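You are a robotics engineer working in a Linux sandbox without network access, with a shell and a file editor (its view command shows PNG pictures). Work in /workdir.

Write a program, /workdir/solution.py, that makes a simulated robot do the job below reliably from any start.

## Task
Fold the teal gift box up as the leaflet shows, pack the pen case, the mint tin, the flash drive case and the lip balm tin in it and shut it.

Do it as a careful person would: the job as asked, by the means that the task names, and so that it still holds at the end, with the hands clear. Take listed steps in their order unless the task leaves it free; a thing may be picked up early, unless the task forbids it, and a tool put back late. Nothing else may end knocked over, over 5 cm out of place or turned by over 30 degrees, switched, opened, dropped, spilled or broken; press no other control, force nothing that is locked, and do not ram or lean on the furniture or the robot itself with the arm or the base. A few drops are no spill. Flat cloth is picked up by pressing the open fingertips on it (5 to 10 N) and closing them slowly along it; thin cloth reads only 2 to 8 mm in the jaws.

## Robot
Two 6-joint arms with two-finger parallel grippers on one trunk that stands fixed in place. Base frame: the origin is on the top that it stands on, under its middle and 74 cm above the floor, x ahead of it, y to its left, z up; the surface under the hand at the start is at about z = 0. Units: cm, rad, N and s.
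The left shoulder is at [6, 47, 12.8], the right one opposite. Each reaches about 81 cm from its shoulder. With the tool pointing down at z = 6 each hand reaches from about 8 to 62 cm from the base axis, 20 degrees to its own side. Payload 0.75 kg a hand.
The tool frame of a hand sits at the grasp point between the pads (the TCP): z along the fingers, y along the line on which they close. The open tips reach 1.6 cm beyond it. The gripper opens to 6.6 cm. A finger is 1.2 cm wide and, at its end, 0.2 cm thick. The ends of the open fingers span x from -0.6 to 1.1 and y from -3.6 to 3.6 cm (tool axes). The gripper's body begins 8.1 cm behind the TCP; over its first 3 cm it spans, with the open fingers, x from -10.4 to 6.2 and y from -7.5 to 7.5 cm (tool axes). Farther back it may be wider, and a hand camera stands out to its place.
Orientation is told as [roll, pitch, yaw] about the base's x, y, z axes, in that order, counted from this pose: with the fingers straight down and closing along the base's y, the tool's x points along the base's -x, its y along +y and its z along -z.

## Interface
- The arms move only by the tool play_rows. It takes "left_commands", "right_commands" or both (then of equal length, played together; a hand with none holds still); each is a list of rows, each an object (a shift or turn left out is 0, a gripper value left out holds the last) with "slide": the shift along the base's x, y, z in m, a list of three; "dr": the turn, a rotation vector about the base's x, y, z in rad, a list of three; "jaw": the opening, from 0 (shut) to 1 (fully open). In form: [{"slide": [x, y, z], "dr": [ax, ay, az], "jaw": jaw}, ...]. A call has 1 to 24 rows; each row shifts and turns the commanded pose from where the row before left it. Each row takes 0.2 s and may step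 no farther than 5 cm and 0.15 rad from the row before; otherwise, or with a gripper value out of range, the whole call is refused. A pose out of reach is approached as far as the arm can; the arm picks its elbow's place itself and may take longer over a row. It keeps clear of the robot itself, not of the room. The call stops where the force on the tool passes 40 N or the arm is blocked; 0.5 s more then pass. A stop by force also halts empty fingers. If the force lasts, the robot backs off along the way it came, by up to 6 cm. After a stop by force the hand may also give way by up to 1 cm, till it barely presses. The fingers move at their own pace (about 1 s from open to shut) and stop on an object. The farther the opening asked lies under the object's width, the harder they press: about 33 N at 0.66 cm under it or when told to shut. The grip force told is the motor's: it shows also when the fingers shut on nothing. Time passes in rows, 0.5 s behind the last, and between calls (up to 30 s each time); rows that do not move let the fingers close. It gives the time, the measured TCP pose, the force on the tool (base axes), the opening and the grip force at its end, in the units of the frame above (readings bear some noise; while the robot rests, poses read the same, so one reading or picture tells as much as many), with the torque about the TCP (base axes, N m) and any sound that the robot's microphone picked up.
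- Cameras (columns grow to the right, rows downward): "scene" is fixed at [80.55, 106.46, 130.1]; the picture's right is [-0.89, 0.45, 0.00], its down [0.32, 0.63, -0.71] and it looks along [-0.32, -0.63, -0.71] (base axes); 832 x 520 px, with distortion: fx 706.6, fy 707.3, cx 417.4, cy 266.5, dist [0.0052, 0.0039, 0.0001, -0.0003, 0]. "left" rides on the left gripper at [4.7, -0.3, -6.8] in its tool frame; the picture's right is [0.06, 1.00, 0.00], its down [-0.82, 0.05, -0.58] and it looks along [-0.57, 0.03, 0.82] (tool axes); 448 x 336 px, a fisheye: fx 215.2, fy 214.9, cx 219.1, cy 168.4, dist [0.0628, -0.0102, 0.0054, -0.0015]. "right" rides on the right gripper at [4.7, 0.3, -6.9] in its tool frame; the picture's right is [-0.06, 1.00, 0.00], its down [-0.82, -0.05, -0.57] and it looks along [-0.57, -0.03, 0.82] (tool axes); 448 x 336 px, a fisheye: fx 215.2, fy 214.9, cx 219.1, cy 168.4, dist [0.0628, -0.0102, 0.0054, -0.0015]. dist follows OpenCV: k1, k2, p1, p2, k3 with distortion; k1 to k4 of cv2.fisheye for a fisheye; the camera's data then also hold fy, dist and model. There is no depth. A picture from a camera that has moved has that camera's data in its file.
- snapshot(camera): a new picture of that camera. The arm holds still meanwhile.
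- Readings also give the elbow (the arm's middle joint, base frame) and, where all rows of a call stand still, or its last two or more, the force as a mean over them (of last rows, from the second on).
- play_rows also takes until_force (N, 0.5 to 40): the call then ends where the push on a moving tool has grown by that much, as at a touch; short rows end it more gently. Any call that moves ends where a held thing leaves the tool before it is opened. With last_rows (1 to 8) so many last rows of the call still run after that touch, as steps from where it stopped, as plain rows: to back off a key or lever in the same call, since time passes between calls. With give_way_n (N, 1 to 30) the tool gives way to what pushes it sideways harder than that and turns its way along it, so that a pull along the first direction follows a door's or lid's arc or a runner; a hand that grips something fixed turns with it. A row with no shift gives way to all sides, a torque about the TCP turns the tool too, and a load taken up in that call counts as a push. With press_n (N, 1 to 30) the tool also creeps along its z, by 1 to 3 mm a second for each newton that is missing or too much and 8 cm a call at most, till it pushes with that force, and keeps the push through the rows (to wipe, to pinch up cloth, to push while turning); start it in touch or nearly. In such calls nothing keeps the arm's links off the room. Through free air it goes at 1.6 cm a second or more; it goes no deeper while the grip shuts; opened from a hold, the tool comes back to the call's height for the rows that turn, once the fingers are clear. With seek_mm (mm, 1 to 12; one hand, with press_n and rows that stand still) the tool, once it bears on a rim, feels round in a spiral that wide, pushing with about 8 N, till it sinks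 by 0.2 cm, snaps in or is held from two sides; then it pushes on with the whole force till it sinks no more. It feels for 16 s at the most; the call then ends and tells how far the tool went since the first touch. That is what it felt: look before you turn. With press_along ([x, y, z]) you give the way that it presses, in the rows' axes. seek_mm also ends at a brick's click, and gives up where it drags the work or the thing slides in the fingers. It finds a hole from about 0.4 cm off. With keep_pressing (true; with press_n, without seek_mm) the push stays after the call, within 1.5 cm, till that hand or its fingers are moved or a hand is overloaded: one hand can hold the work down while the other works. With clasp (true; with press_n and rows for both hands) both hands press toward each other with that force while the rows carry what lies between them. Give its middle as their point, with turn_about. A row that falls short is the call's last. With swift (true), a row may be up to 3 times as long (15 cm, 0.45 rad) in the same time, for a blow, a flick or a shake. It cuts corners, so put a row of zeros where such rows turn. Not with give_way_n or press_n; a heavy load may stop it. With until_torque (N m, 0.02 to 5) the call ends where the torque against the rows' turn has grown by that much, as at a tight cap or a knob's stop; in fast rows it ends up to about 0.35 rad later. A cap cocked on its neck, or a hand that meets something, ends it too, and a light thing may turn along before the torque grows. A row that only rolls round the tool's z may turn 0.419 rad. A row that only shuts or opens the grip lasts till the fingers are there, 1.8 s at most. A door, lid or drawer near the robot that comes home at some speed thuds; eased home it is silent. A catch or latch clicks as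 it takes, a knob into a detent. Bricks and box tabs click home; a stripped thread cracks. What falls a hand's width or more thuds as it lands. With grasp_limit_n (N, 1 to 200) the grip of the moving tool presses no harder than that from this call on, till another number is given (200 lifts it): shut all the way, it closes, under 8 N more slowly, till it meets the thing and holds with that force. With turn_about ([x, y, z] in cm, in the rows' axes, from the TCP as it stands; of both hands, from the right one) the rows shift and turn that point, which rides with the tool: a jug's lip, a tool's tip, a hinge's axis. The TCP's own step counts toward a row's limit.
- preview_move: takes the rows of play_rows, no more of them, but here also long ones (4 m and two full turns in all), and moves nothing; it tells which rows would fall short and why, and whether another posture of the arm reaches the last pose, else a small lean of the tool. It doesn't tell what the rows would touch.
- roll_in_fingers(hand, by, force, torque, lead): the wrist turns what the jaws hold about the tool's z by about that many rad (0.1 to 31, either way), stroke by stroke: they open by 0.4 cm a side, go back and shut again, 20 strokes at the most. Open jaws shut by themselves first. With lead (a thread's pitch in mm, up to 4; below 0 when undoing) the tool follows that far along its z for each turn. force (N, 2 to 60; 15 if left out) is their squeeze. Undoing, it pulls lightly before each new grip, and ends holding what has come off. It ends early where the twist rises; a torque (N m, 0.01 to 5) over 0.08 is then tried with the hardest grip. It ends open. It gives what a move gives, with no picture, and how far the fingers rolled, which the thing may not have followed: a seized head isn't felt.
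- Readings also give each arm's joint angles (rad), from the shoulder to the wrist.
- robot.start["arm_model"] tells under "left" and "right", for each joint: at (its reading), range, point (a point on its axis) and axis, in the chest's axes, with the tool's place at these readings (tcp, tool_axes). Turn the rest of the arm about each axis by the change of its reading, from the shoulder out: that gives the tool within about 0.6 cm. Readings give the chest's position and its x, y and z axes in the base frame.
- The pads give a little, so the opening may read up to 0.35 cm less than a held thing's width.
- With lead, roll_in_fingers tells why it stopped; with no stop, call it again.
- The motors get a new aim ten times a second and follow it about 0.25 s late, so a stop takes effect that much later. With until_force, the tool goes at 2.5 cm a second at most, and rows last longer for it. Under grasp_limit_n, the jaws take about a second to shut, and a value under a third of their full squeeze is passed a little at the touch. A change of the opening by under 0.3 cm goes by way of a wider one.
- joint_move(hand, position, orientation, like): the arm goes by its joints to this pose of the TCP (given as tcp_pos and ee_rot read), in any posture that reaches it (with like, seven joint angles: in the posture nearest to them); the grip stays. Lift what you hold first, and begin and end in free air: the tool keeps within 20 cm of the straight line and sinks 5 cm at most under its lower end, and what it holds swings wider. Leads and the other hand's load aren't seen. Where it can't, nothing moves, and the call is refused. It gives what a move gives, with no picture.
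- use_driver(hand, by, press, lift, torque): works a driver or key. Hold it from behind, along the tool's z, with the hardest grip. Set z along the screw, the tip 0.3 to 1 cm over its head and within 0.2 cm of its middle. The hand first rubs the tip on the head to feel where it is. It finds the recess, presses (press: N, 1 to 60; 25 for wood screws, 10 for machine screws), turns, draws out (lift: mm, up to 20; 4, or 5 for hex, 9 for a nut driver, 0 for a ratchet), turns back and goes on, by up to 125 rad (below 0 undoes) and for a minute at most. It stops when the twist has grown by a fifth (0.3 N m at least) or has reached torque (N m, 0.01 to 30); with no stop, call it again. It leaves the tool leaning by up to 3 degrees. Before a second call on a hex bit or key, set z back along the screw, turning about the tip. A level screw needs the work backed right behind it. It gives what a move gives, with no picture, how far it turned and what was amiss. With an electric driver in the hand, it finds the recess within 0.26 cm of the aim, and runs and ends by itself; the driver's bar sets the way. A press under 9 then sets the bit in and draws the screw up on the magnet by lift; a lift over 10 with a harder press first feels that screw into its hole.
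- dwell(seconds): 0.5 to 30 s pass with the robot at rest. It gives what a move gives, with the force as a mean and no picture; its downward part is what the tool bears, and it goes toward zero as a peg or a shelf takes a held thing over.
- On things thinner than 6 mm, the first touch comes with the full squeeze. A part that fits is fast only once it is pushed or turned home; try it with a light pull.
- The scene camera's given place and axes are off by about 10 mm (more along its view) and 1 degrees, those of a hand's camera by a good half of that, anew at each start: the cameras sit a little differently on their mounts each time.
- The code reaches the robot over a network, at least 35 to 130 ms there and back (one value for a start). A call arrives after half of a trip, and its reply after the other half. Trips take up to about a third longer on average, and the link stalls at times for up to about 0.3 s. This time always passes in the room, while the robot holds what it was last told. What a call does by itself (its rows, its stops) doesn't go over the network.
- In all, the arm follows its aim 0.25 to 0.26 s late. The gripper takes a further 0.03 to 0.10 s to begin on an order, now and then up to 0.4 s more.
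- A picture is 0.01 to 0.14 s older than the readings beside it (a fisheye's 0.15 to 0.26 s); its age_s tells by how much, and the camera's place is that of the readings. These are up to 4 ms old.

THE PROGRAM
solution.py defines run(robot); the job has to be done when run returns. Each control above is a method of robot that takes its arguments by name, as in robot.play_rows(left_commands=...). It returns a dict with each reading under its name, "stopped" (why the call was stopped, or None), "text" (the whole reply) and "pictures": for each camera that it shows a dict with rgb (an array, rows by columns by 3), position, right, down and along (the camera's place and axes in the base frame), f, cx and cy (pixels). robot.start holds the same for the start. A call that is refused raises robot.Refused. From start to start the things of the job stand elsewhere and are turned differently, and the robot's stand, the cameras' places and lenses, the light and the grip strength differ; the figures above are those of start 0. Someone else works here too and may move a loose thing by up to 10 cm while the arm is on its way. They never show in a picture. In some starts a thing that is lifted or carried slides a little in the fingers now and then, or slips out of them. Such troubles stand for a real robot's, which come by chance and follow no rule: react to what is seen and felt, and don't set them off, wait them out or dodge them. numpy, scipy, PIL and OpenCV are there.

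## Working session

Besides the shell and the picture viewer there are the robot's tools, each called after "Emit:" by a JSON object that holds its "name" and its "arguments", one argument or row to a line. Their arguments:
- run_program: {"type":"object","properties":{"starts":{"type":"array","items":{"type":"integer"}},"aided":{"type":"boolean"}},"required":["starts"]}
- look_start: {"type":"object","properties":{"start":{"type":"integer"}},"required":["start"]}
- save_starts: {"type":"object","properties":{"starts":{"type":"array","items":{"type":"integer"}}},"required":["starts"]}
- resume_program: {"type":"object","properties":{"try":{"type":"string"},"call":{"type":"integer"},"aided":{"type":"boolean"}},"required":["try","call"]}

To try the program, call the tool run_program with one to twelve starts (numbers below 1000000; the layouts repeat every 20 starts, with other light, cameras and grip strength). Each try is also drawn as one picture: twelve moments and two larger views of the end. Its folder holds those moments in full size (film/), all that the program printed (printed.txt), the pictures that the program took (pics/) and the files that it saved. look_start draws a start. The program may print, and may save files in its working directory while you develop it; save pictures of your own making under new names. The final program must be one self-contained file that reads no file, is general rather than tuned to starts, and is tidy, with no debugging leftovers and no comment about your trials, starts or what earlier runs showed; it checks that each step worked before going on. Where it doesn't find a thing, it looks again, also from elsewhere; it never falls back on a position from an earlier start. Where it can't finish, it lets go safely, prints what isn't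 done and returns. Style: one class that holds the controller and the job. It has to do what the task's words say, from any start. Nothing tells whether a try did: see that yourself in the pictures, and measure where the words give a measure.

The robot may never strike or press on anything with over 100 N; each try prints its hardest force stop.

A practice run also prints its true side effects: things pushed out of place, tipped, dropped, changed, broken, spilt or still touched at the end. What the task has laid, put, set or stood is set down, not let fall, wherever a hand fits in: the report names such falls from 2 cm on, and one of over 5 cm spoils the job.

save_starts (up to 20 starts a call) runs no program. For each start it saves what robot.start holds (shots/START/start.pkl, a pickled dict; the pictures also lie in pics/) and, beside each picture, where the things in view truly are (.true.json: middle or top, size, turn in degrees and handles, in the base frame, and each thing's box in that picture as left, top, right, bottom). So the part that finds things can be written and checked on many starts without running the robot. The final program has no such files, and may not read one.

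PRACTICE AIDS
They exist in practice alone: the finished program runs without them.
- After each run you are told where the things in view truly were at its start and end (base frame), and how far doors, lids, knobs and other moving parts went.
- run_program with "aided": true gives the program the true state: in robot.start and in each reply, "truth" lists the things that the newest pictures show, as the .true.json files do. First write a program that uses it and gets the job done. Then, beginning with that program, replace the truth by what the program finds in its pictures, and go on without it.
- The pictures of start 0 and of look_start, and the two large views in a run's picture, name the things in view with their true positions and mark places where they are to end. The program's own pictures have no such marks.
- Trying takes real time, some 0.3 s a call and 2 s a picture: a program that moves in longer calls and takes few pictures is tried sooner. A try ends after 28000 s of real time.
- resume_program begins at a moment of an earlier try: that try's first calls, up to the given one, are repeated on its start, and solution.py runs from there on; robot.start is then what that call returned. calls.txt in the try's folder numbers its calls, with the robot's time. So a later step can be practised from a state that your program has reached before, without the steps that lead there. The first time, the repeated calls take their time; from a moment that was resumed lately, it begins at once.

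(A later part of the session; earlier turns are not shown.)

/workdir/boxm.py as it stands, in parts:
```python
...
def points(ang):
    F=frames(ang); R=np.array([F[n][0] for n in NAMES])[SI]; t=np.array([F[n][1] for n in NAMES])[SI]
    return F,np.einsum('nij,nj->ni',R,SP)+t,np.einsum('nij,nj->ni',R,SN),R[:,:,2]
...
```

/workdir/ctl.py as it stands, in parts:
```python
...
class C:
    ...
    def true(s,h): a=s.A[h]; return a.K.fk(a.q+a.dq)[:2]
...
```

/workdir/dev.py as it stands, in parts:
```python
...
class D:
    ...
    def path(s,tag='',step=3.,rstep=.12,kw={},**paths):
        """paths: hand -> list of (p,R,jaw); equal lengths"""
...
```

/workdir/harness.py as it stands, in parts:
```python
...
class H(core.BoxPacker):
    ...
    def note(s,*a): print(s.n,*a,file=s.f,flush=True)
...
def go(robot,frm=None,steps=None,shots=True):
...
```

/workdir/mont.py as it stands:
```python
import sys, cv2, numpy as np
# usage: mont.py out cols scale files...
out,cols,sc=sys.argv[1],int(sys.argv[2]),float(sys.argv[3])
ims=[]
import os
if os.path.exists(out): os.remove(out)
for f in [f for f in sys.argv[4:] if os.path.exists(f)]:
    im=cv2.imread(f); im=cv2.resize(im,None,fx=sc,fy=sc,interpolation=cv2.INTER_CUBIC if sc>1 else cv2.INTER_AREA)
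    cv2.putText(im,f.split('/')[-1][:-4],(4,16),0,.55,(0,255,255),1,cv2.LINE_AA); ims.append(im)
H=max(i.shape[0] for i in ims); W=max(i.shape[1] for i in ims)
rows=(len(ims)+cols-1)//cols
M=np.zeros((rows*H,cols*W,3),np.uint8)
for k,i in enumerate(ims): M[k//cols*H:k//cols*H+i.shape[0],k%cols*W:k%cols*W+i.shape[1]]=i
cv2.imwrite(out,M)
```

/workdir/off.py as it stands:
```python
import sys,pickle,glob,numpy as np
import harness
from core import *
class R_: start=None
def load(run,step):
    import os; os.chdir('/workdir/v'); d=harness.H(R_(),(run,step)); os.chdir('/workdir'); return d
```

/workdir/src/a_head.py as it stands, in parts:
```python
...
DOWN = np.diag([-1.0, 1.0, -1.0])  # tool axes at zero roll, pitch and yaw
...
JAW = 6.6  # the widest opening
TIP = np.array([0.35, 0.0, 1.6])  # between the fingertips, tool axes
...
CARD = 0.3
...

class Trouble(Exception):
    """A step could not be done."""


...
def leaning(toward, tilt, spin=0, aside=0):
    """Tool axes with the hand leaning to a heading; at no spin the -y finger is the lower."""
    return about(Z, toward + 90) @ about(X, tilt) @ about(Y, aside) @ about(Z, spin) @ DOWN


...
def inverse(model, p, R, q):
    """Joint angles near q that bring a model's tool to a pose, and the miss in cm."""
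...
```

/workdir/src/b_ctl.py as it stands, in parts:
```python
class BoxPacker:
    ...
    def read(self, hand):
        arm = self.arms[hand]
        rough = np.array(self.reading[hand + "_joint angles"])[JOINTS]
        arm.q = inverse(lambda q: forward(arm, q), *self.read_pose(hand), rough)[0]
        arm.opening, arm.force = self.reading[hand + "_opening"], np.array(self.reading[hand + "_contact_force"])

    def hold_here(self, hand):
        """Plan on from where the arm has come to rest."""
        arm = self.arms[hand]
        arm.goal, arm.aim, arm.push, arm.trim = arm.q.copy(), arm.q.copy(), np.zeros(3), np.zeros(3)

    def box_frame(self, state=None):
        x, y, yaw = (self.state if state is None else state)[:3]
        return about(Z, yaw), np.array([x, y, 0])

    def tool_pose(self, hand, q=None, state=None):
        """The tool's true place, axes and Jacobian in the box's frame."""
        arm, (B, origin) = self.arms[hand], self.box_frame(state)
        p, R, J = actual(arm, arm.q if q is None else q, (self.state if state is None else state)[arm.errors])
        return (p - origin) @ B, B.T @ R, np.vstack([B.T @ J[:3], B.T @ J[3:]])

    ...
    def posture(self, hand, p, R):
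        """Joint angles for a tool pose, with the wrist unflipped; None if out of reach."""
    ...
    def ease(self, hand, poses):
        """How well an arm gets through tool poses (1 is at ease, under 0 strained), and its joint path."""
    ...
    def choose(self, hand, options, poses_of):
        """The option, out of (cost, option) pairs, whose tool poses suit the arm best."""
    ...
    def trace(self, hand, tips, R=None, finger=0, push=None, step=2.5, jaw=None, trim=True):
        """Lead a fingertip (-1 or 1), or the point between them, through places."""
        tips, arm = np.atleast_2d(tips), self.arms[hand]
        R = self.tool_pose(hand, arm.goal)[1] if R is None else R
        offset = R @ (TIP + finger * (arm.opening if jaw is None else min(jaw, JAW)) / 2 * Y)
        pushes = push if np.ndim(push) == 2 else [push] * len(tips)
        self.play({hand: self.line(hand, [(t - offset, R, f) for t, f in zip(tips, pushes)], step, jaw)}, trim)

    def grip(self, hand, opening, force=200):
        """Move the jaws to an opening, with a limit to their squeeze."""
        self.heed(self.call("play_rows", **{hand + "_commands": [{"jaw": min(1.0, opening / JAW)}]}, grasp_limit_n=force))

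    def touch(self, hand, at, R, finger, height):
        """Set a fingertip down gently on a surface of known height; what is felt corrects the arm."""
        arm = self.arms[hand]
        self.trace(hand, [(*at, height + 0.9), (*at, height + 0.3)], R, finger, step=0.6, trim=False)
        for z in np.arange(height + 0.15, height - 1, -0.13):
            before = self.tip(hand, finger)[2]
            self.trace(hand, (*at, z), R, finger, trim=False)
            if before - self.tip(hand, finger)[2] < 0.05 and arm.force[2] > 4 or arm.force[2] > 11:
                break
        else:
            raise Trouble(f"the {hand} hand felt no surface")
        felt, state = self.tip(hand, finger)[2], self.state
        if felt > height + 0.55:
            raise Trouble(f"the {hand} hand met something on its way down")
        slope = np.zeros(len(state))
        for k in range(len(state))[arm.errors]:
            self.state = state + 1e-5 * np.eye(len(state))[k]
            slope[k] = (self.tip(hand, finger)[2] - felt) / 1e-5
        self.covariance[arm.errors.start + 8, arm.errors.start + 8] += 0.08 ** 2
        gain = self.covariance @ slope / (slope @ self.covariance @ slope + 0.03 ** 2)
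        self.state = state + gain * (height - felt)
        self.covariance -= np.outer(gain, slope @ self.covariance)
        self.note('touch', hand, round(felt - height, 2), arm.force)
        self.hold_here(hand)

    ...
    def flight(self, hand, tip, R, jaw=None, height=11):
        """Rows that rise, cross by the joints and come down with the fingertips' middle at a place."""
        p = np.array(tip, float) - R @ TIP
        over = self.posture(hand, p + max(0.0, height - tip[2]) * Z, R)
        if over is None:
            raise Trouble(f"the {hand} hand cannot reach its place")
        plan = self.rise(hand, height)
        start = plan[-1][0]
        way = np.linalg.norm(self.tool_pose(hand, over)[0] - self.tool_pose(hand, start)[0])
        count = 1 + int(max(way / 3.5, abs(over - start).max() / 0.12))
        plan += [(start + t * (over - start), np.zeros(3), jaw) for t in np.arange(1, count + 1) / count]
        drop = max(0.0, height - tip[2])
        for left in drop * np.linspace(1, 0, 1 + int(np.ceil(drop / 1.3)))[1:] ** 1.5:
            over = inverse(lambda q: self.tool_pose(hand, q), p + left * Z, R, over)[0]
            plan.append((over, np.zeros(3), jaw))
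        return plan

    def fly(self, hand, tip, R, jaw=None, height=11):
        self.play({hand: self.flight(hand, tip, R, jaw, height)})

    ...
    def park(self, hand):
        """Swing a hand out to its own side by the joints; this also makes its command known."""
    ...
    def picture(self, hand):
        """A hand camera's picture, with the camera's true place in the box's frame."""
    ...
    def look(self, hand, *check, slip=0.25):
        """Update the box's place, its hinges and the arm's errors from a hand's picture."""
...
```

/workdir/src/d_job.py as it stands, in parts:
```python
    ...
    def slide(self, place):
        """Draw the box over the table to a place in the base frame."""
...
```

View /workdir/v/a.png

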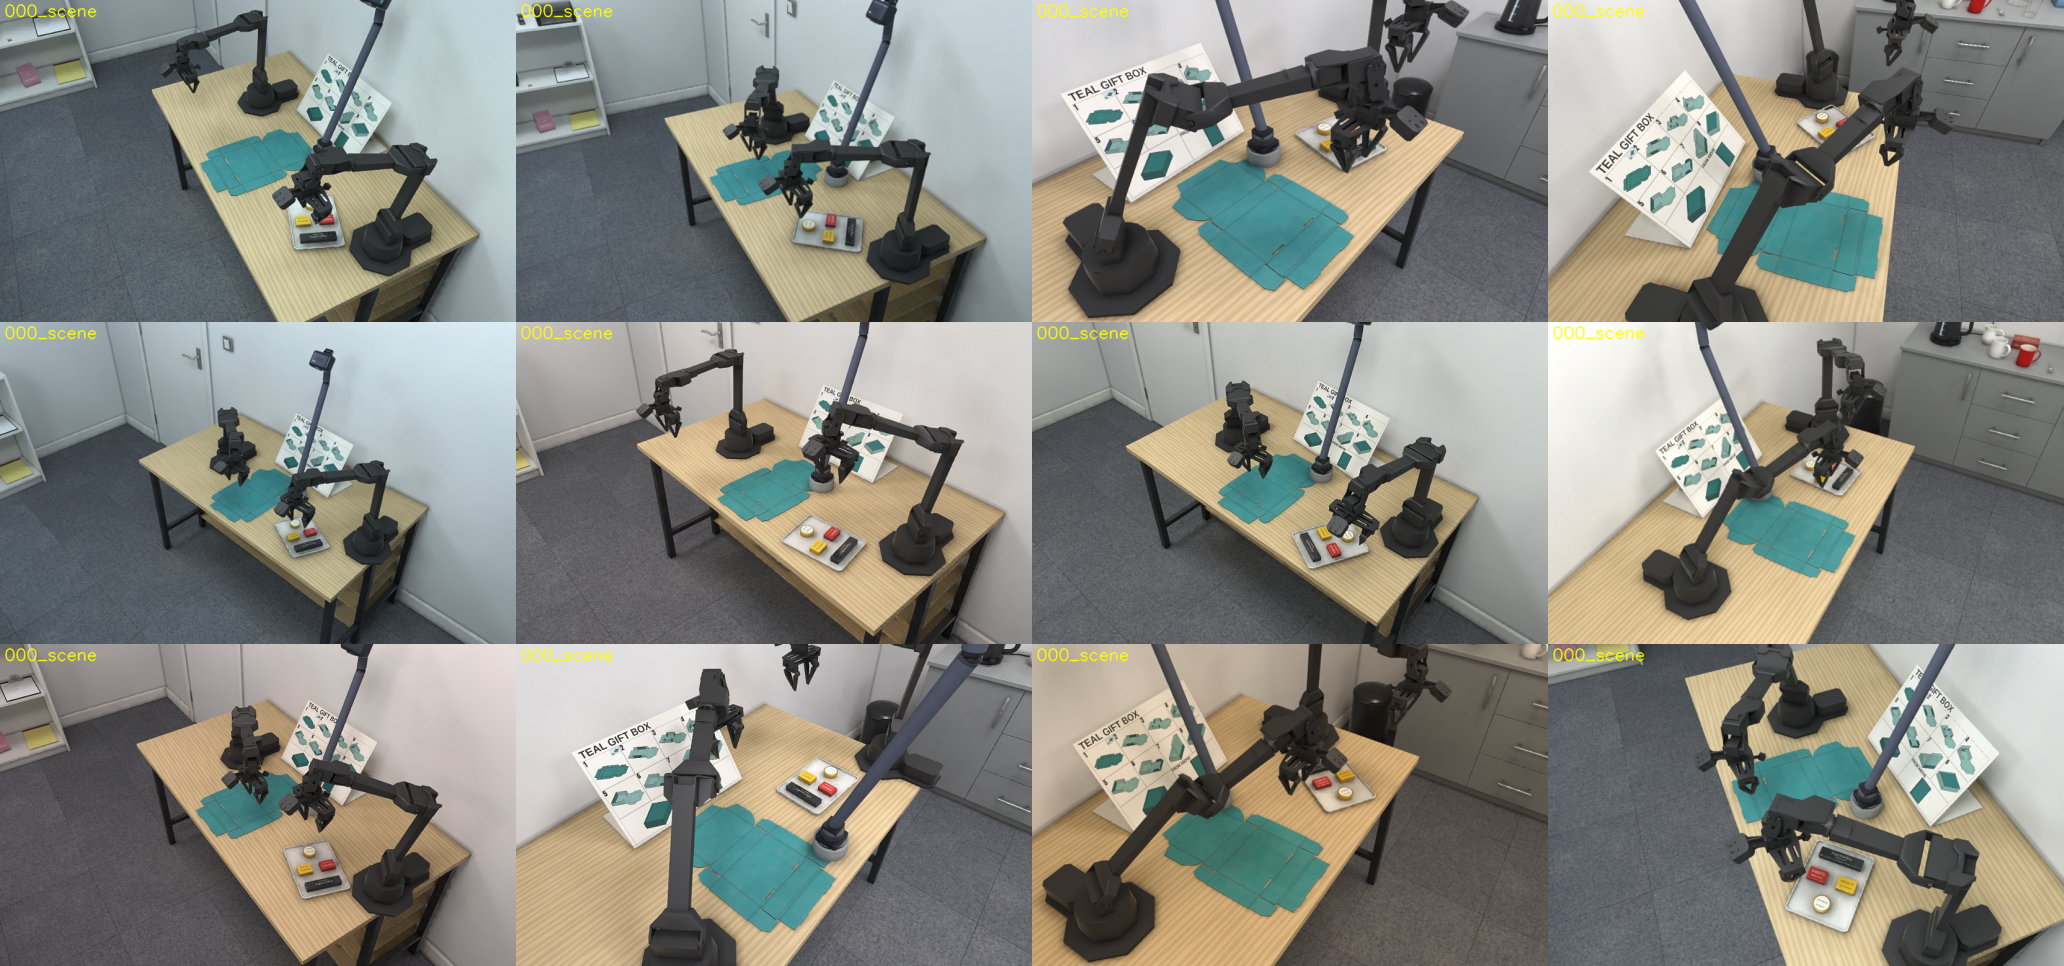

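```bash
cd /workdir; python mont.py v/a.png 5 0.9 $(for s in 0 1 2 3 4 5 6 7 8 9 10 11 12 13 14 15 16 18 19; do ls shots/$s/pics/*left.png; done) shots/17/pics/*right.png
```

```text
(no output)
```

View /workdir/v/a.png

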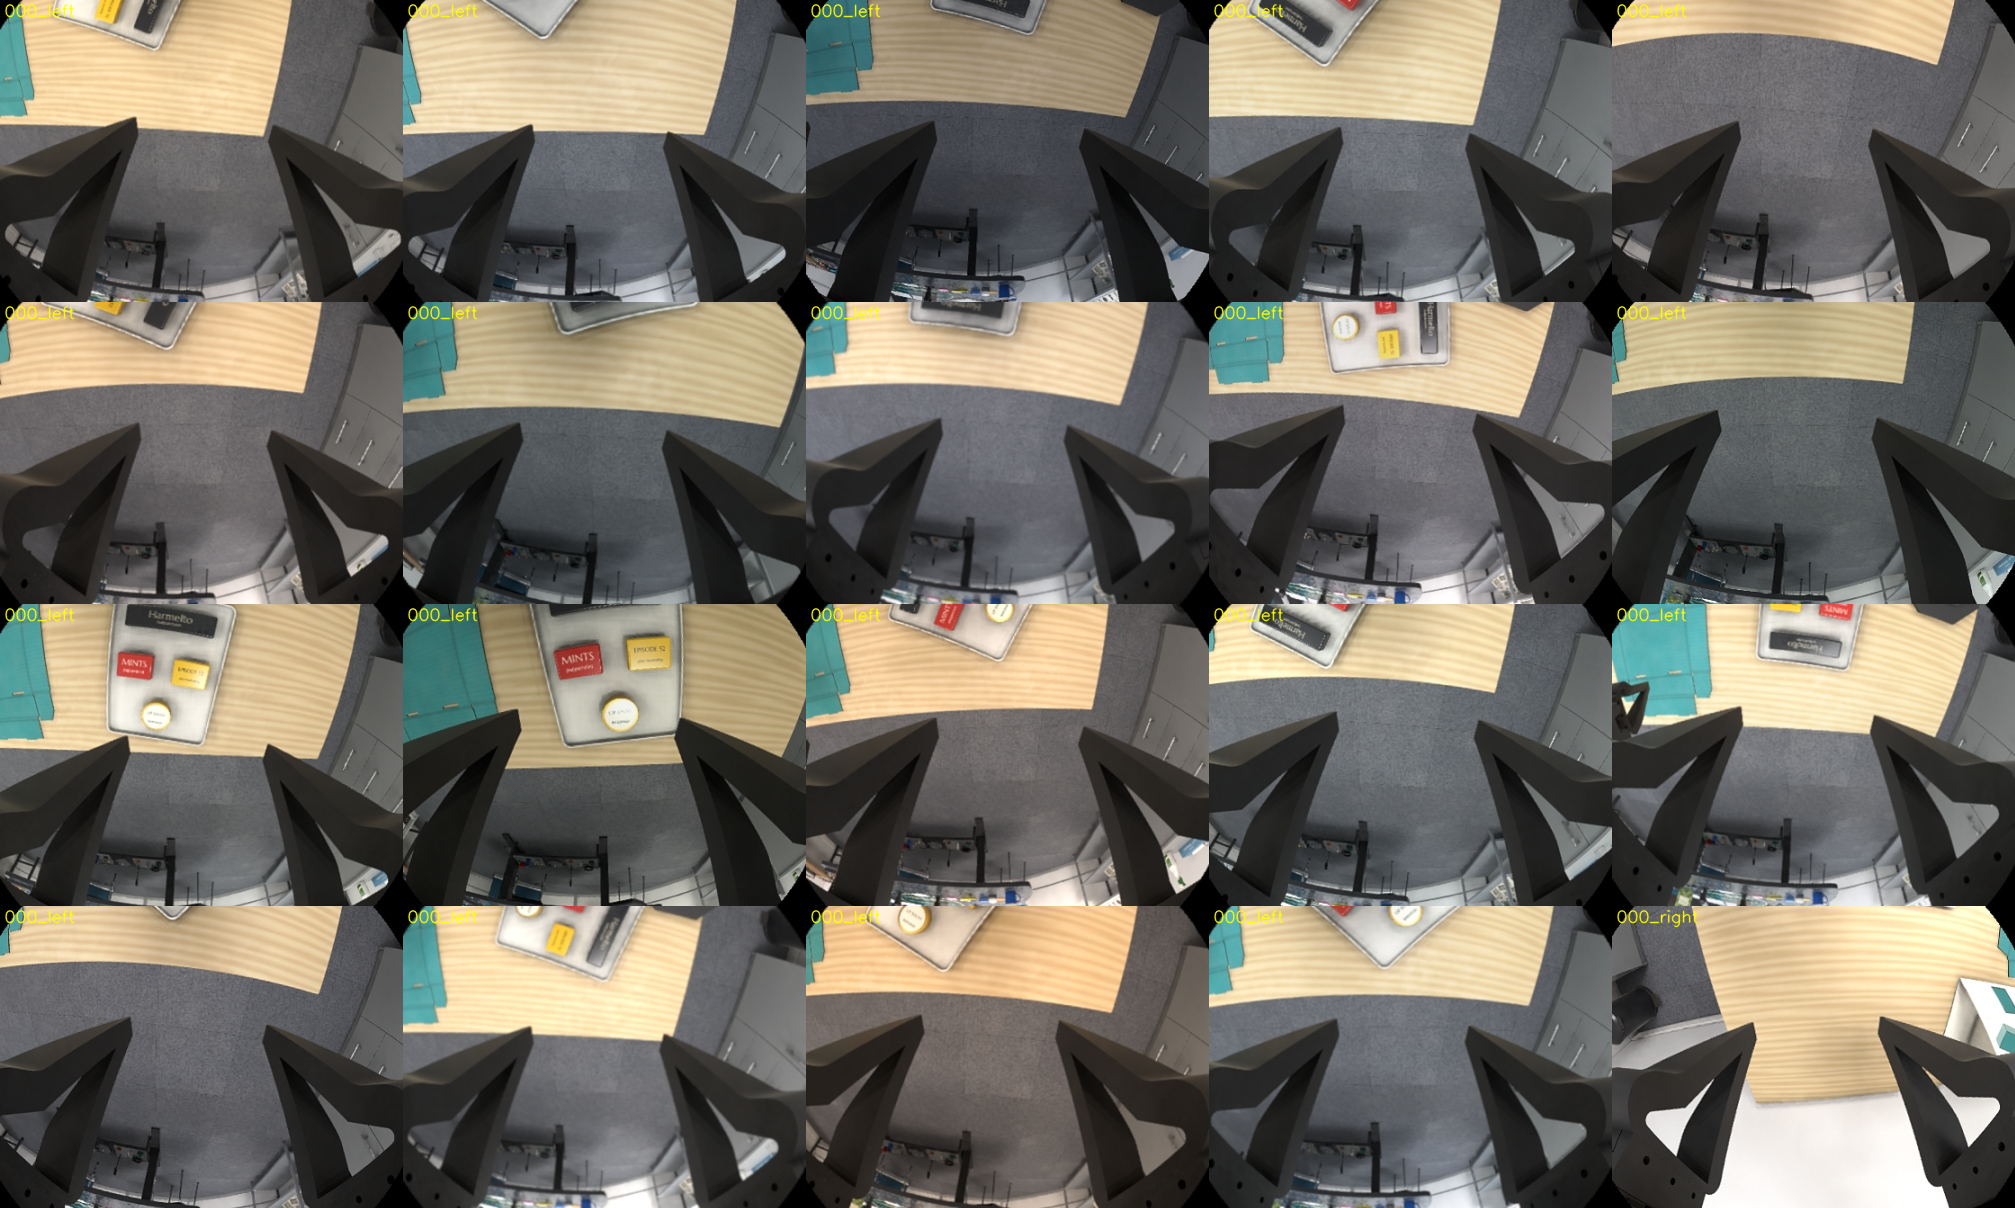

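```bash
cd /workdir; python - <<'E'
s=open('src/a_head.py').read()
s=s.replace('''

class Trouble''','''
# The gifts: size along the jaws' line, across it and up; colour; place in the box.
GIFTS = {
    "pen case": SimpleNamespace(size=(3.2, 13.0, 2.0), colour="dark", round=False, place=(-4.6, 0.0)),
    "mint tin": SimpleNamespace(size=(5.6, 3.8, 1.8), colour="red", round=False, place=(1.2, -5.4)),
    "flash drive case": SimpleNamespace(size=(5.4, 4.0, 1.9), colour="yellow", round=False, place=(1.2, -0.3)),
    "lip balm tin": SimpleNamespace(size=(5.0, 5.0, 1.9), colour="yellow", round=True, place=(1.4, 5.2)),
}


class Trouble''',1)
open('src/a_head.py','w').write(s)
s=open('src/b_ctl.py').read()
i=s.index("    def touch("); j=s.index("        if felt > height + 0.55")
s=s[:i]+'''    def feel(self, hand, at, R, finger, heights):
        """Lower a fingertip through heights till it bears on something; gives the height reached."""
        arm = self.arms[hand]
        for z in heights:
            before = self.tip(hand, finger)[2]
            self.trace(hand, (*at, z), R, finger, trim=False)
            if before - self.tip(hand, finger)[2] < 0.05 and arm.force[2] > 4 or arm.force[2] > 11:
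                return self.tip(hand, finger)[2]
        raise Trouble(f"the {hand} hand felt no surface")

    def touch(self, hand, at, R, finger, height):
        """Set a fingertip down gently on a surface of known height; what is felt corrects the arm."""
        arm = self.arms[hand]
        self.trace(hand, [(*at, height + 0.9), (*at, height + 0.3)], R, finger, step=0.6, trim=False)
        felt, state = self.feel(hand, at, R, finger, height + np.arange(0.15, -1, -0.13)), self.state
'''+s[j:]
open('src/b_ctl.py','w').write(s)
open('src/e_pack.py','w').write('''
    # ------------------------------------------------------------ gifts

    def see(self, name, around, span):
        cam = self.picture(self.far)
        B, origin = self.box_frame()
        T = {n: np.array([*((np.array(t['centre']) - origin) @ B)[:2], t['yaw'] - self.state[2] + 90 * (n == 'pen case')]) for n, t in self.titems.items() if n in GIFTS}
        self.pics.append((self.n, name, cam, T, around, span))
        return T.get(name)

    def survey(self, name):
        """Find a gift with the far hand's camera, from one place after another."""
        F, (B, origin) = self.far, self.box_frame()
        side = np.sign(self.arms[F].points[1, 1])
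        for x, y in ((24, 33), (32, 28), (20, 22), (30, 14)):
            tip, R = (np.array([x, side * y, 22]) - origin) @ B, leaning(90, 30, -90)
            if self.posture(F, tip - R @ TIP, R) is not None:
                self.fly(F, tip, R, JAW, 22)
                pose = self.see(name, tip[:2] - (0, 10), 26)
                if pose is not None:
                    return pose
        raise Trouble(f"the {name} is nowhere to be seen")

    def pick(self, name):
        """Grip a gift and lift it; gives the hand's lean and how far the gift hangs under the tips."""
        F, gift, pose = self.far, GIFTS[name], self.survey(name)
        jaw = min(JAW, gift.size[0] + 1.8)

        def axes(way):
            return leaning(pose[2] + way[0], way[1], -90)

        def poses(way):
            return [(np.array([*pose[:2], z]) - axes(way) @ TIP, axes(way)) for z in (8.5, 0.6)]

        turns = range(0, 360, 30) if gift.round else (90, 270)
        way = self.choose(F, [(0, (t, 24)) for t in turns], poses)
        self.fly(F, (*pose[:2], 8), axes(way), JAW, 11)
        pose = self.see(name, pose[:2], 12)
        R = axes(way)
        self.trace(F, (*pose[:2], 3.6), R, jaw=jaw)
        self.trace(F, [(*pose[:2], z) for z in (3.0, 1.2)], R, step=0.7, trim=False)
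        self.rec(F, 'down')
        floor = self.feel(F, pose[:2], R, 0, np.arange(0.9, -0.7, -0.16))
        self.trace(F, (*pose[:2], floor + 0.6), R)
        depth = self.tip(F)[2] - floor + 0.2
        self.grip(F, 0)
        self.rec(F, 'grip', round(floor, 2), round(depth, 2))
        self.trace(F, [(*pose[:2], z) for z in (2.5, 8.5)], R, step=1.5)
        return way[1], depth

    def put(self, name, tilt, depth):
        F, gift, R = self.far, GIFTS[name], leaning(90, tilt, -90)
        at = np.array([*gift.place, CARD + depth])
        beside = at + max(0.0, -3.4 - at[0]) * X
        self.fly(F, (*beside[:2], 8.5), R, None, 8.5)
        self.look(F, slip=2)
        self.trace(F, [(*beside[:2], 7), beside + 1.5 * Z, at + 1.0 * Z], R, step=1, trim=False)
        floor = self.feel(F, at[:2], R, 0, at[2] + np.arange(0.7, -1, -0.18))
        self.rec(F, 'put', round(floor - at[2], 2))
        self.hold_here(F)
        self.grip(F, gift.size[0] + 0.5)
        self.trace(F, [(*at[:2], z) for z in (3, 9)], R, step=1.5)

    def pack(self):
        for name in GIFTS:
            self.put(name, *self.pick(name))
        self.fly(self.far, (0, 4, 13), leaning(90, 24, -90), JAW)
        self.see('pen case', np.zeros(2), 10)
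        self.note({n: t['centre'] for n, t in self.titems.items()})

    def flat_test(self):
        self.slide((29, -9))
        self.park(self.near)
''')
s=open('src/d_job.py').read()
s=s.replace("    STEPS = ","    #S ")
open('src/d_job.py','w').write(s)
open('src/f_steps.py','w').write("""
    STEPS = 'find_blank sides ears_far ears_near inner front move roll move2 wing_near wing_far flap raise_lid pack shut'.split()
""")
E
cat > v/chk.py <<'E'
import sys; sys.path.insert(0,'/workdir')
from off import *
import json
d=load('056_start0','shut'); d.state[:3]=(29,-8,0); F='left'
d.arms['right'].q=d.posture('right',np.array([0,-36,24.]),DOWN)
for v in(-5.4,0,5.2):
  R=leaning(90,24,-90); print('put',v,round(d.ease(F,[(np.array([1.2,v,z])-R@TIP,R) for z in(8.5,1.1)])[0],2))
for x,y in ((24, 33), (32, 28), (20, 22), (30, 14)):
  R=leaning(90,30,-90); e,p=d.ease(F,[(np.array([x-29,y+8,22])-R@TIP,R)]); print(x,y,e,p)
for s in range(20):
    if s==17: continue
    T={}
    for f in glob.glob(f'shots/{s}/pics/*.true.json'):
        j=json.load(open(f)); j=j if isinstance(j,list) else j.get('things',j)
        for t in j: T[t['name']]=t
    o=[]
    for n,g in GIFTS.items():
        t=T[n]; yaw=t['yaw']+90*(n=='pen case'); p=np.array(t['centre'][:2])-(29,-8)
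        o.append([round(d.ease(F,[(np.array([*p,z])-R@TIP,R) for z in(8.5,.6) for R in [leaning(yaw+k,24,-90)]])[0],1) for k in ((0,90,180,270) if g.round else (90,270))])
    print(s,*[' '.join('%4.1f'%e for e in k)+' |' for k in o])
E
python v/chk.py
```

```text
put -5.4 0.19
put 0 0.69
put 5.2 1.0
24 33 1.0 [array([ 0.16, -0.59,  2.19,  0.51,  1.48,  1.68])]
32 28 1.0 [array([ 0.29, -0.28,  1.95,  0.51,  1.35,  1.77])]
20 22 1.0 [array([ 0.77, -0.54,  2.15,  0.4 ,  1.18,  2.24])]
30 14 1.0 [array([ 0.73, -0.11,  1.78,  0.42,  1.14,  2.18])]
0 -1.9  1.0 |  0.9  1.0 |  1.0  1.0 |  1.0  1.0  0.9  1.0 |
1  1.0 -0.2 |  0.6  1.0 | -0.2  1.0 |  1.0  0.3  1.0  1.0 |
2  0.9  1.0 |  1.0  1.0 |  1.0  1.0 |  1.0  1.0 -0.2  1.0 |
3  1.0  1.0 |  1.0 -1.5 |  1.0  0.8 |  1.0  1.0 -1.9 -1.9 |
4  1.0  1.0 |  1.0  0.3 |  1.0  0.9 |  1.0  1.0 -0.0 -0.0 |
5  0.4  1.0 |  1.0  1.0 |  1.0  1.0 |  1.0  1.0  1.0 -0.3 |
6  0.4  1.0 |  1.0  1.0 |  1.0  1.0 |  1.0  1.0  0.2  1.0 |
7  1.0  1.0 |  1.0  1.0 |  1.0  1.0 |  1.0  1.0  0.1  1.0 |
8  1.0  1.0 |  0.5  1.0 |  0.8  1.0 |  1.0  0.6  1.0 -0.2 |
9 -0.5  0.3 | -9.0  1.0 |  0.2  1.0 |  1.0  0.1  1.0  0.0 |
10  1.0  1.0 |  1.0  1.0 |  0.7  1.0 |  1.0  0.9  1.0  1.0 |
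11 -0.1  0.6 |  1.0  1.0 |  1.0  1.0 |  1.0  1.0  0.8  1.0 |
12  1.0  1.0 |  1.0  1.0 |  1.0  0.7 | -2.1  1.0  1.0  1.0 |
13  1.0  1.0 |  1.0  0.0 |  1.0  0.4 |  1.0  1.0  1.0 -0.5 |
14  1.0  1.0 |  1.0  1.0 |  1.0  1.0 |  1.0  1.0  0.0  1.0 |
15  1.0  0.8 |  1.0  1.0 |  1.0  1.0 |  0.2  1.0  1.0  1.0 |
16 -2.3  1.0 |  0.5  1.0 |  1.0  1.0 |  1.0  0.9  1.0  1.0 |
18  1.0  1.0 |  0.3  1.0 | -9.0  1.0 |  1.0  0.3  1.0  1.0 |
19  0.5  0.6 |  1.0  1.0 |  1.0  1.0 | -9.0  1.0  1.0  1.0 |
```

```bash
cd /workdir; python - <<'E'
s=open('src/b_ctl.py').read()
old=s[s.index("        way = np.linalg.norm(self.tool_pose(hand, over)[0]"):s.index("        drop = max(0.0, height - tip[2])")]
new='''        ends = np.array([self.tip(hand, q=start), self.tip(hand, q=over)])
        count = 1 + int(max(np.linalg.norm(ends[1] - ends[0]) / 3.5, abs(over - start).max() / 0.12))
        for t in np.arange(1, count + 1) / count:
            q = start + t * (over - start)
            at, axes, _ = self.tool_pose(hand, q)
            level = at + (np.interp(t, (0, 1), ends[:, 2]) - (at + axes @ TIP)[2]) * Z
            plan.append((inverse(lambda a: self.tool_pose(hand, a), level, axes, q)[0], np.zeros(3), jaw))
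'''
s=s.replace(old,new)
open('src/b_ctl.py','w').write(s)
s=open('src/e_pack.py').read()
s=s.replace("        self.look(F, slip=2)\n","        if self.angles['front'] > 45: self.look(F, slip=2)\n")
s=s.replace("        self.slide((29, -9))\n        self.park(self.near)\n","        self.state[:2] = (29, -8)\n        self.park(self.near)\n")
open('src/e_pack.py','w').write(s)
E
cat > solution.py <<'E'
import sys; sys.path.insert(0,'/workdir')
import harness
def run(robot): harness.go(robot, steps=['find_blank','flat_test','pack'])
E
```

```text
(no output)
```

Emit:
{"name": "run_program", "arguments": {
  "starts": [2,9,11,16],
  "aided": true
}}

```text
start 2: the program ran to its end; ended at 97 s after 69 calls; force stops 0; side effects: none; picture: runs/059_start2/film.png
truly, at the start (base frame, cm): teal gift box middle [20.0, -17.0, 0.2], turned 90.0 degrees; pen case middle [20.3, 19.2, 1.4], turned -103.0 degrees; teal gift box inside top [19.8, -17.0, 0.3], turned 90.0 degrees; mint tin middle [13.9, 25.0, 1.3], turned -103.0 degrees; flash drive case middle [12.0, 16.6, 1.4], turned -103.0 degrees; lip balm tin middle [5.5, 22.5, 1.4], turned -103.0 degrees; teal gift box right front ear middle [29.7, -5.0, 0.2], turned to -0.0 degrees (shut 90.0, open 0.0); teal gift box inner wall middle [34.8, -17.0, 0.2], turned to 0.0 degrees (shut 90.0, open 0.0); teal gift box wall top middle [32.2, -17.0, 0.2], turned to -0.0 degrees (shut 90.0, open 0.0); teal gift box front wall middle [29.5, -17.0, 0.2], turned to -0.0 degrees (shut 90.0, open 0.0); teal gift box right side middle [20.0, -5.0, 0.2], turned to 0.0 degrees (shut 90.0, open 0.0); teal gift box left front ear middle [29.7, -29.0, 0.2], turned to -0.0 degrees (shut 90.0, open 0.0);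 teal gift box right back ear middle [10.5, -5.0, 0.2], turned to 0.0 degrees (shut 90.0, open 0.0); teal gift box back wall middle [10.4, -17.0, 0.2], turned to -0.0 degrees (shut 90.0, open 0.0); teal gift box left side middle [20.0, -29.0, 0.2], turned to 0.0 degrees (shut 90.0, open 0.0); gift tray middle [12.5, 20.9, 0.6], turned -103.0 degrees
truly, at the end (base frame, cm): teal gift box middle [20.0, -17.0, 0.2], turned 90.0 degrees; pen case middle [23.3, -8.4, 1.3], turned 89.0 degrees; teal gift box inside top [19.8, -17.0, 0.3], turned 90.0 degrees; mint tin middle [29.4, -13.4, 1.2], turned 1.0 degrees; flash drive case middle [12.0, 16.6, 1.4], turned -103.0 degrees; lip balm tin middle [5.5, 22.5, 1.4], turned -103.0 degrees; teal gift box front wall middle [29.5, -17.0, 0.2], turned to -0.0 degrees (shut 90.0, open 0.0); teal gift box wall top middle [32.2, -17.0, 0.2], turned to 0.0 degrees (shut 90.0, open 0.0); teal gift box inner wall middle [34.8, -17.0, 0.2], turned to 0.0 degrees (shut 90.0, open 0.0); teal gift box right front ear middle [29.7, -5.0, 0.2], turned to 0.0 degrees (shut 90.0, open 0.0); teal gift box right side middle [20.0, -5.0, 0.2], turned to 0.0 degrees (shut 90.0, open 0.0); teal gift box left front ear middle [29.7, -29.0, 0.2], turned to 0.0 degrees (shut 90.0, open 0.0); teal gift box left side middle [20.0, -29.0, 0.2], turned to 0.0 degrees (shut 90.0, open 0.0); teal gift box back wall middle [10.4, -17.0, 0.2], turned to 0.0 degrees (shut 90.0, open 0.0); teal gift box right back ear middle [10.5, -5.0, 0.2], turned to 0.0 degrees (shut 90.0, open 0.0); teal gift box left back ear middle [10.5, -29.0, 0.2], turned to 0.0 degrees (shut 90.0, open 0.0)
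truly, parts that move: teal gift box right front ear turns from 90 (shut) to 0 (open) degrees: -0 at the start, -0 to -0 on the way, 0 at the end; teal gift box inner wall turns from 90 (shut) to 0 (open) degrees: 0 at the start, 0 to 0 on the way, 0 at the end; teal gift box wall top turns from 90 (shut) to 0 (open) degrees: -0 at the start, -0 to -0 on the way, 0 at the end; teal gift box front wall turns from 90 (shut) to 0 (open) degrees: -0 at the start, -0 to -0 on the way, -0 at the end; teal gift box right side turns from 90 (shut) to 0 (open) degrees: 0 at the start, 0 to 0 on the way, 0 at the end; teal gift box left front ear turns from 90 (shut) to 0 (open) degrees: -0 at the start, -0 to -0 on the way, 0 at the end; teal gift box right back ear turns from 90 (shut) to 0 (open) degrees: 0 at the start, 0 to 0 on the way, 0 at the end; teal gift box back wall turns from 90 (shut) to 0 (open) degrees: -0 at the start, -0 to -0 on the way, 0 at the end

start 9: the program ran to its end; ended at 41 s after 39 calls; force stops 0; side effects: none; picture: runs/059_start9/film.png
truly, at the start (base frame, cm): teal gift box middle [20.0, -17.0, 0.2], turned 90.0 degrees; pen case middle [12.1, 31.6, 1.4], turned 13.0 degrees; teal gift box inside top [19.8, -17.0, 0.3], turned 90.0 degrees; mint tin middle [9.6, 23.3, 1.3], turned 13.0 degrees; flash drive case middle [18.0, 25.2, 1.4], turned 13.0 degrees; lip balm tin middle [15.4, 16.8, 1.4], turned 13.0 degrees; teal gift box left front ear middle [29.7, -29.0, 0.2], turned to -0.0 degrees (shut 90.0, open 0.0); teal gift box left side middle [20.0, -29.0, 0.2], turned to 0.0 degrees (shut 90.0, open 0.0); teal gift box inner wall middle [34.8, -17.0, 0.2], turned to 0.0 degrees (shut 90.0, open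 0.0); teal gift box wall top middle [32.2, -17.0, 0.2], turned to -0.0 degrees (shut 90.0, open 0.0); teal gift box front wall middle [29.5, -17.0, 0.2], turned to -0.0 degrees (shut 90.0, open 0.0); gift tray middle [13.9, 23.8, 0.6], turned 13.0 degrees; teal gift box left back ear middle [10.5, -29.0, 0.2], turned to 0.0 degrees (shut 90.0, open 0.0)
truly, at the end (base frame, cm): teal gift box middle [20.0, -17.0, 0.2], turned 90.0 degrees; pen case middle [12.1, 31.6, 1.4], turned 13.0 degrees; teal gift box inside top [19.8, -17.0, 0.3], turned 90.0 degrees; mint tin middle [9.6, 23.3, 1.3], turned 13.0 degrees; flash drive case middle [18.0, 25.2, 1.4], turned 13.0 degrees; lip balm tin middle [15.4, 16.8, 1.4], turned 13.0 degrees; gift tray middle [13.9, 23.8, 0.6], turned 13.0 degrees; teal gift box left front ear middle [29.7, -29.0, 0.2], turned to -0.0 degrees (shut 90.0, open 0.0); teal gift box left side middle [20.0, -29.0, 0.2], turned to 0.0 degrees (shut 90.0, open 0.0); teal gift box left back ear middle [10.5, -29.0, 0.2], turned to 0.0 degrees (shut 90.0, open 0.0); teal gift box front wall middle [29.5, -17.0, 0.2], turned to -0.0 degrees (shut 90.0, open 0.0); teal gift box wall top middle [32.2, -17.0, 0.2], turned to -0.0 degrees (shut 90.0, open 0.0); teal gift box inner wall middle [34.8, -17.0, 0.2], turned to 0.0 degrees (shut 90.0, open 0.0); teal gift box right back ear middle [10.5, -5.0, 0.2], turned to 0.0 degrees (shut 90.0, open 0.0); teal gift box right side middle [20.0, -5.0, 0.2], turned to 0.0 degrees (shut 90.0, open 0.0); teal gift box right lid wing middle [1.2, -6.0, 0.2], turned to 0.0 degrees (shut 90.0, open 0.0)
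truly, parts that move: teal gift box left front ear turns from 90 (shut) to 0 (open) degrees: -0 at the start, -0 to -0 on the way, -0 at the end; teal gift box left side turns from 90 (shut) to 0 (open) degrees: 0 at the start, 0 to 0 on the way, 0 at the end; teal gift box inner wall turns from 90 (shut) to 0 (open) degrees: 0 at the start, 0 to 0 on the way, 0 at the end; teal gift box wall top turns from 90 (shut) to 0 (open) degrees: -0 at the start, -0 to -0 on the way, -0 at the end; teal gift box front wall turns from 90 (shut) to 0 (open) degrees: -0 at the start, -0 to -0 on the way, -0 at the end; teal gift box left back ear turns from 90 (shut) to 0 (open) degrees: 0 at the start, 0 to 0 on the way, 0 at the end; teal gift box left lid wing turns from 90 (shut) to 0 (open) degrees: 0 at the start, 0 to 0 on the way, 0 at the end; teal gift box back wall turns from 90 (shut) to 0 (open) degrees: -0 at the start, -0 to -0 on the way, -0 at the end

start 11: the program ran to its end; ended at 106 s after 70 calls; force stops 0; side effects: none; picture: runs/059_start11/film.png
truly, at the start (base frame, cm): teal gift box middle [30.0, -17.0, 0.2], turned 90.0 degrees; pen case middle [24.5, 14.1, 1.4], turned 96.0 degrees; teal gift box inside top [29.8, -17.0, 0.3], turned 90.0 degrees; mint tin middle [32.4, 10.5, 1.3], turned 96.0 degrees; flash drive case middle [31.5, 19.1, 1.4], turned 96.0 degrees; lip balm tin middle [39.6, 15.6, 1.4], turned 96.0 degrees; gift tray middle [32.5, 14.9, 0.6], turned 96.0 degrees; teal gift box front wall middle [39.5, -17.0, 0.2], turned to -0.0 degrees (shut 90.0, open 0.0); teal gift box wall top middle [42.2, -17.0, 0.2], turned to -0.0 degrees (shut 90.0, open 0.0); teal gift box right side middle [30.0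, -5.0, 0.2], turned to 0.0 degrees (shut 90.0, open 0.0); teal gift box back wall middle [20.4, -17.0, 0.2], turned to -0.0 degrees (shut 90.0, open 0.0); teal gift box right front ear middle [39.7, -5.0, 0.2], turned to -0.0 degrees (shut 90.0, open 0.0); teal gift box inner wall middle [44.8, -17.0, 0.2], turned to 0.0 degrees (shut 90.0, open 0.0); teal gift box left side middle [30.0, -29.0, 0.2], turned to 0.0 degrees (shut 90.0, open 0.0); teal gift box right back ear middle [20.5, -5.0, 0.2], turned to 0.0 degrees (shut 90.0, open 0.0); teal gift box left front ear middle [39.7, -29.0, 0.2], turned to -0.0 degrees (shut 90.0, open 0.0)
truly, at the end (base frame, cm): teal gift box middle [29.9, -17.0, 0.2], turned 90.0 degrees; pen case middle [24.4, -7.5, 1.3], turned -91.0 degrees; teal gift box inside top [29.8, -17.0, 0.3], turned 90.0 degrees; mint tin middle [30.3, -13.4, 1.2], turned -1.0 degrees; flash drive case middle [31.6, 19.1, 1.4], turned 96.0 degrees; lip balm tin middle [39.6, 15.6, 1.4], turned 96.0 degrees; teal gift box right side middle [29.9, -5.0, 0.2], turned to 0.0 degrees (shut 90.0, open 0.0); teal gift box front wall middle [39.4, -17.0, 0.2], turned to 0.0 degrees (shut 90.0, open 0.0); teal gift box back wall middle [20.4, -17.0, 0.2], turned to 0.0 degrees (shut 90.0, open 0.0); teal gift box right front ear middle [39.6, -5.0, 0.2], turned to 0.0 degrees (shut 90.0, open 0.0); teal gift box right back ear middle [20.4, -5.0, 0.2], turned to 0.1 degrees (shut 90.0, open 0.0); teal gift box wall top middle [42.1, -17.0, 0.2], turned to -0.0 degrees (shut 90.0, open 0.0); teal gift box inner wall middle [44.8, -17.0, 0.2], turned to -0.0 degrees (shut 90.0, open 0.0); teal gift box left side middle [29.9, -29.0, 0.2], turned to 0.0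 degrees (shut 90.0, open 0.0); teal gift box left front ear middle [39.7, -29.0, 0.2], turned to 0.0 degrees (shut 90.0, open 0.0); teal gift box left back ear middle [20.5, -29.0, 0.2], turned to 0.0 degrees (shut 90.0, open 0.0)
truly, parts that move: teal gift box front wall turns from 90 (shut) to 0 (open) degrees: -0 at the start, -0 to -0 on the way, 0 at the end; teal gift box wall top turns from 90 (shut) to 0 (open) degrees: -0 at the start, -0 to -0 on the way, -0 at the end; teal gift box right side turns from 90 (shut) to 0 (open) degrees: 0 at the start, -0.1 to 0 on the way, 0 at the end; teal gift box back wall turns from 90 (shut) to 0 (open) degrees: -0 at the start, -0 to -0 on the way, 0 at the end; teal gift box right front ear turns from 90 (shut) to 0 (open) degrees: -0 at the start, -0 to -0 on the way, 0 at the end; teal gift box inner wall turns from 90 (shut) to 0 (open) degrees: 0 at the start, 0 to 0 on the way, -0 at the end; teal gift box left side turns from 90 (shut) to 0 (open) degrees: 0 at the start, 0 to 0 on the way, 0 at the end; teal gift box right back ear turns from 90 (shut) to 0 (open) degrees: 0 at the start, 0 to 0.1 on the way, 0.1 at the end

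start 16: the program ran to its end; ended at 98 s after 68 calls; force stops 0; side effects: none; picture: runs/059_start16/film.png
truly, at the start (base frame, cm): teal gift box middle [25.0, -17.0, 0.2], turned 90.0 degrees; pen case middle [22.0, 34.1, 1.4], turned -19.0 degrees; teal gift box inside top [24.8, -17.0, 0.3], turned 90.0 degrees; mint tin middle [15.5, 28.3, 1.3], turned -19.0 degrees; flash drive case middle [23.7, 25.6, 1.4], turned -19.0 degrees; lip balm tin middle [17.2, 19.7, 1.4], turned -19.0 degrees; teal gift box right side middle [25.0, -5.0, 0.2], turned to 0.0 degrees (shut 90.0, open 0.0); teal gift box right front ear middle [34.7, -5.0, 0.2], turned to -0.0 degrees (shut 90.0, open 0.0); teal gift box right back ear middle [15.5, -5.0, 0.2], turned to 0.0 degrees (shut 90.0, open 0.0); teal gift box front wall middle [34.5, -17.0, 0.2], turned to -0.0 degrees (shut 90.0, open 0.0); teal gift box wall top middle [37.2, -17.0, 0.2], turned to -0.0 degrees (shut 90.0, open 0.0); teal gift box inner wall middle [39.8, -17.0, 0.2], turned to 0.0 degrees (shut 90.0, open 0.0); teal gift box back wall middle [15.4, -17.0, 0.2], turned to -0.0 degrees (shut 90.0, open 0.0); teal gift box right lid wing middle [6.2, -6.0, 0.2], turned to 0.0 degrees (shut 90.0, open 0.0); gift tray middle [19.5, 26.5, 0.6], turned -19.0 degrees; teal gift box lid middle [6.4, -17.0, 0.2], turned to 0.0 degrees (shut 90.0, open 0.0)
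truly, at the end (base frame, cm): teal gift box middle [25.0, -17.0, 0.2], turned 90.0 degrees; pen case middle [24.2, -8.7, 1.3], turned 90.0 degrees; teal gift box inside top [24.8, -17.0, 0.3], turned 90.0 degrees; mint tin middle [30.1, -14.1, 1.2], turned -179.0 degrees; flash drive case middle [23.7, 25.6, 1.4], turned -19.0 degrees; lip balm tin middle [17.2, 19.7, 1.4], turned -19.0 degrees; teal gift box front wall middle [34.5, -17.0, 0.2], turned to 0.0 degrees (shut 90.0, open 0.0); teal gift box wall top middle [37.2, -17.0, 0.2], turned to 0.0 degrees (shut 90.0, open 0.0); teal gift box right front ear middle [34.7, -5.0, 0.2], turned to 0.0 degrees (shut 90.0, open 0.0); teal gift box right side middle [25.0, -5.0, 0.2], turned to -0.0 degrees (shut 90.0, open 0.0); teal gift box inner wall middle [39.8, -17.0, 0.2], turned to 0.0 degrees (shut 90.0, open 0.0); teal gift box back wall middle [15.4, -17.0, 0.2], turned to 0.0 degrees (shut 90.0, open 0.0); teal gift box right back ear middle [15.5, -5.0, 0.2], turned to 0.1 degrees (shut 90.0, open 0.0); teal gift box left front ear middle [34.7, -29.0, 0.2], turned to 0.0 degrees (shut 90.0, open 0.0); teal gift box left side middle [25.0, -29.0, 0.2], turned to 0.0 degrees (shut 90.0, open 0.0); teal gift box left back ear middle [15.5, -29.0, 0.2], turned to 0.0 degrees (shut 90.0, open 0.0)
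truly, parts that move: teal gift box right side turns from 90 (shut) to 0 (open) degrees: 0 at the start, 0 to 0 on the way, -0 at the end; teal gift box right front ear turns from 90 (shut) to 0 (open) degrees: -0 at the start, -0 to -0 on the way, 0 at the end; teal gift box right back ear turns from 90 (shut) to 0 (open) degrees: 0 at the start, 0 to 0.1 on the way, 0.1 at the end; teal gift box front wall turns from 90 (shut) to 0 (open) degrees: -0 at the start, -0 to -0 on the way, 0 at the end; teal gift box wall top turns from 90 (shut) to 0 (open) degrees: -0 at the start, -0 to -0 on the way, 0 at the end; teal gift box inner wall turns from 90 (shut) to 0 (open) degrees: 0 at the start, 0 to 0 on the way, 0 at the end; teal gift box back wall turns from 90 (shut) to 0 (open) degrees: -0 at the start, -0 to -0 on the way, 0 at the end; teal gift box right lid wing turns from 90 (shut) to 0 (open) degrees: 0 at the start, 0 to 0 on the way, 0 at the end
```

```bash
cd /workdir; S=pack W=200 ./L 4
```

```text
## runs/059_start11
17 ===== pack 20.8
21 choose 1.0 (90, 24)
27 down [ 0.1  0.  -0. ] [-0. -2.  2.] 5.01 
32 grip 0.68 0.57 [ 0.2  0.2 -0.1] [0. 1. 0.] 3.05 
38 put 1.15 [ 0.2 -0.1  0.6] [ 1. -1.  6.] 3.05 
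44 choose 1.0 (90, 24)
51 down [ 0.  0. -0.] [ 1. -1.  2.] 6.57 
56 grip 0.76 0.38 [-0.1  0.1 -0.2] [ 1. -2. -0.] 5.51 
65 put 0.37 [-0.1 -0.3  0.4] [ 0. -3.  6.] 5.51 
67 TROUBLE the left hand cannot reach its place
## runs/059_start16
17 ===== pack 21.6
21 choose 1.0 (270, 24)
26 down [-0.1 -0.  -0. ] [ 1. -0.  3.] 5.01 
31 grip 0.75 0.69 [-0.1 -0.  -0. ] [-0. -1.  1.] 3.02 
38 put 0.34 [-0.  -0.   0.2] [-0.  1.  5.] 3.02 
44 choose 1.0 (270, 24)
50 down [-0.  -0.1 -0.1] [ 0. -1.  4.] 6.59 
54 grip 0.83 0.58 [-0.   0.  -0.1] [ 1. -2. -0.] 5.5 
63 put 0.32 [ 0.  -0.   0.3] [ 1. -2.  5.] 5.5 
65 TROUBLE the left hand cannot reach its place
## runs/059_start2
17 ===== pack 22.5
21 choose 1.0 (270, 24)
27 down [-0.  -0.1 -0.1] [ 0. -2.  4.] 4.97 
31 grip 0.71 0.44 [ 0.   0.1 -0.3] [-0. -1.  1.] 3.04 
40 put 0.29 [-0.2 -0.1  0.3] [0. 0. 4.] 3.04 
46 choose 1.0 (90, 24)
51 down [ 0.   0.1 -0. ] [ 1. -0.  4.] 6.59 
55 grip 0.84 0.45 [ 0.2  0.3 -0.2] [-1.  1.  0.] 5.49 
64 put 0.24 [ 0.2 -0.1  0.4] [ 4. -5.  9.] 5.49 
66 TROUBLE the left hand cannot reach its place
## runs/059_start9
17 ===== pack 19.4
21 choose 0.3 (270, 24)
26 down [-0.1  0.   0. ] [ 1. -1.  3.] 5.01 
36 TROUBLE the left hand felt no surface
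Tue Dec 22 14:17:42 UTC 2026
```

```bash
cd /workdir; tail -12 runs/059_start9/log.txt; grep -n "" runs/059_start9/calls.txt | sed -n 25,36p | head -3; python - <<'E'
import pickle,glob,cv2,numpy as np,sys
sys.path.insert(0,'/workdir'); import harness
ims=[]
for r in sorted(glob.glob('runs/059*')):
    for p in pickle.load(open(r+'/pics.pkl','rb')):
        if len(p)==6: ims.append(p[2]['rgb'][:,:,::-1])
print(len(ims)); ims+=[ims[0]*0]*(-len(ims)%5)
cv2.imwrite('v/a.png',np.vstack([np.hstack(ims[i:i+5]) for i in range(0,len(ims),5)]))
E
```

```text
16 flat_test r e[-0.  -0.  -0.4] F[ 1  0 -4] 
17 ===== pack 19.4
21 choose 0.3 (270, 24)
26 down [-0.1  0.   0. ] [ 1. -1.  3.] 5.01 
30 feel l e[-0.1  0.   0.5] F[1 0 3] 
31 feel l e[-0.1  0.   0.6] F[1 1 3] 
32 feel l e[-0.1  0.   0.8] F[0 1 3] 
33 feel l e[-0.1  0.   0.9] F[0 0 3] 
34 feel l e[-0.1  0.   1.1] F[0 1 2] 
35 feel l e[-0.1  0.   1.2] F[0 1 2] 
36 feel l e[-0.2  0.   1.4] F[1 1 2] 
36 TROUBLE the left hand felt no surface
25:25 31.5 s play_rows
26:26 33.0 s play_rows
27:27 33.8 s play_rows
14
```

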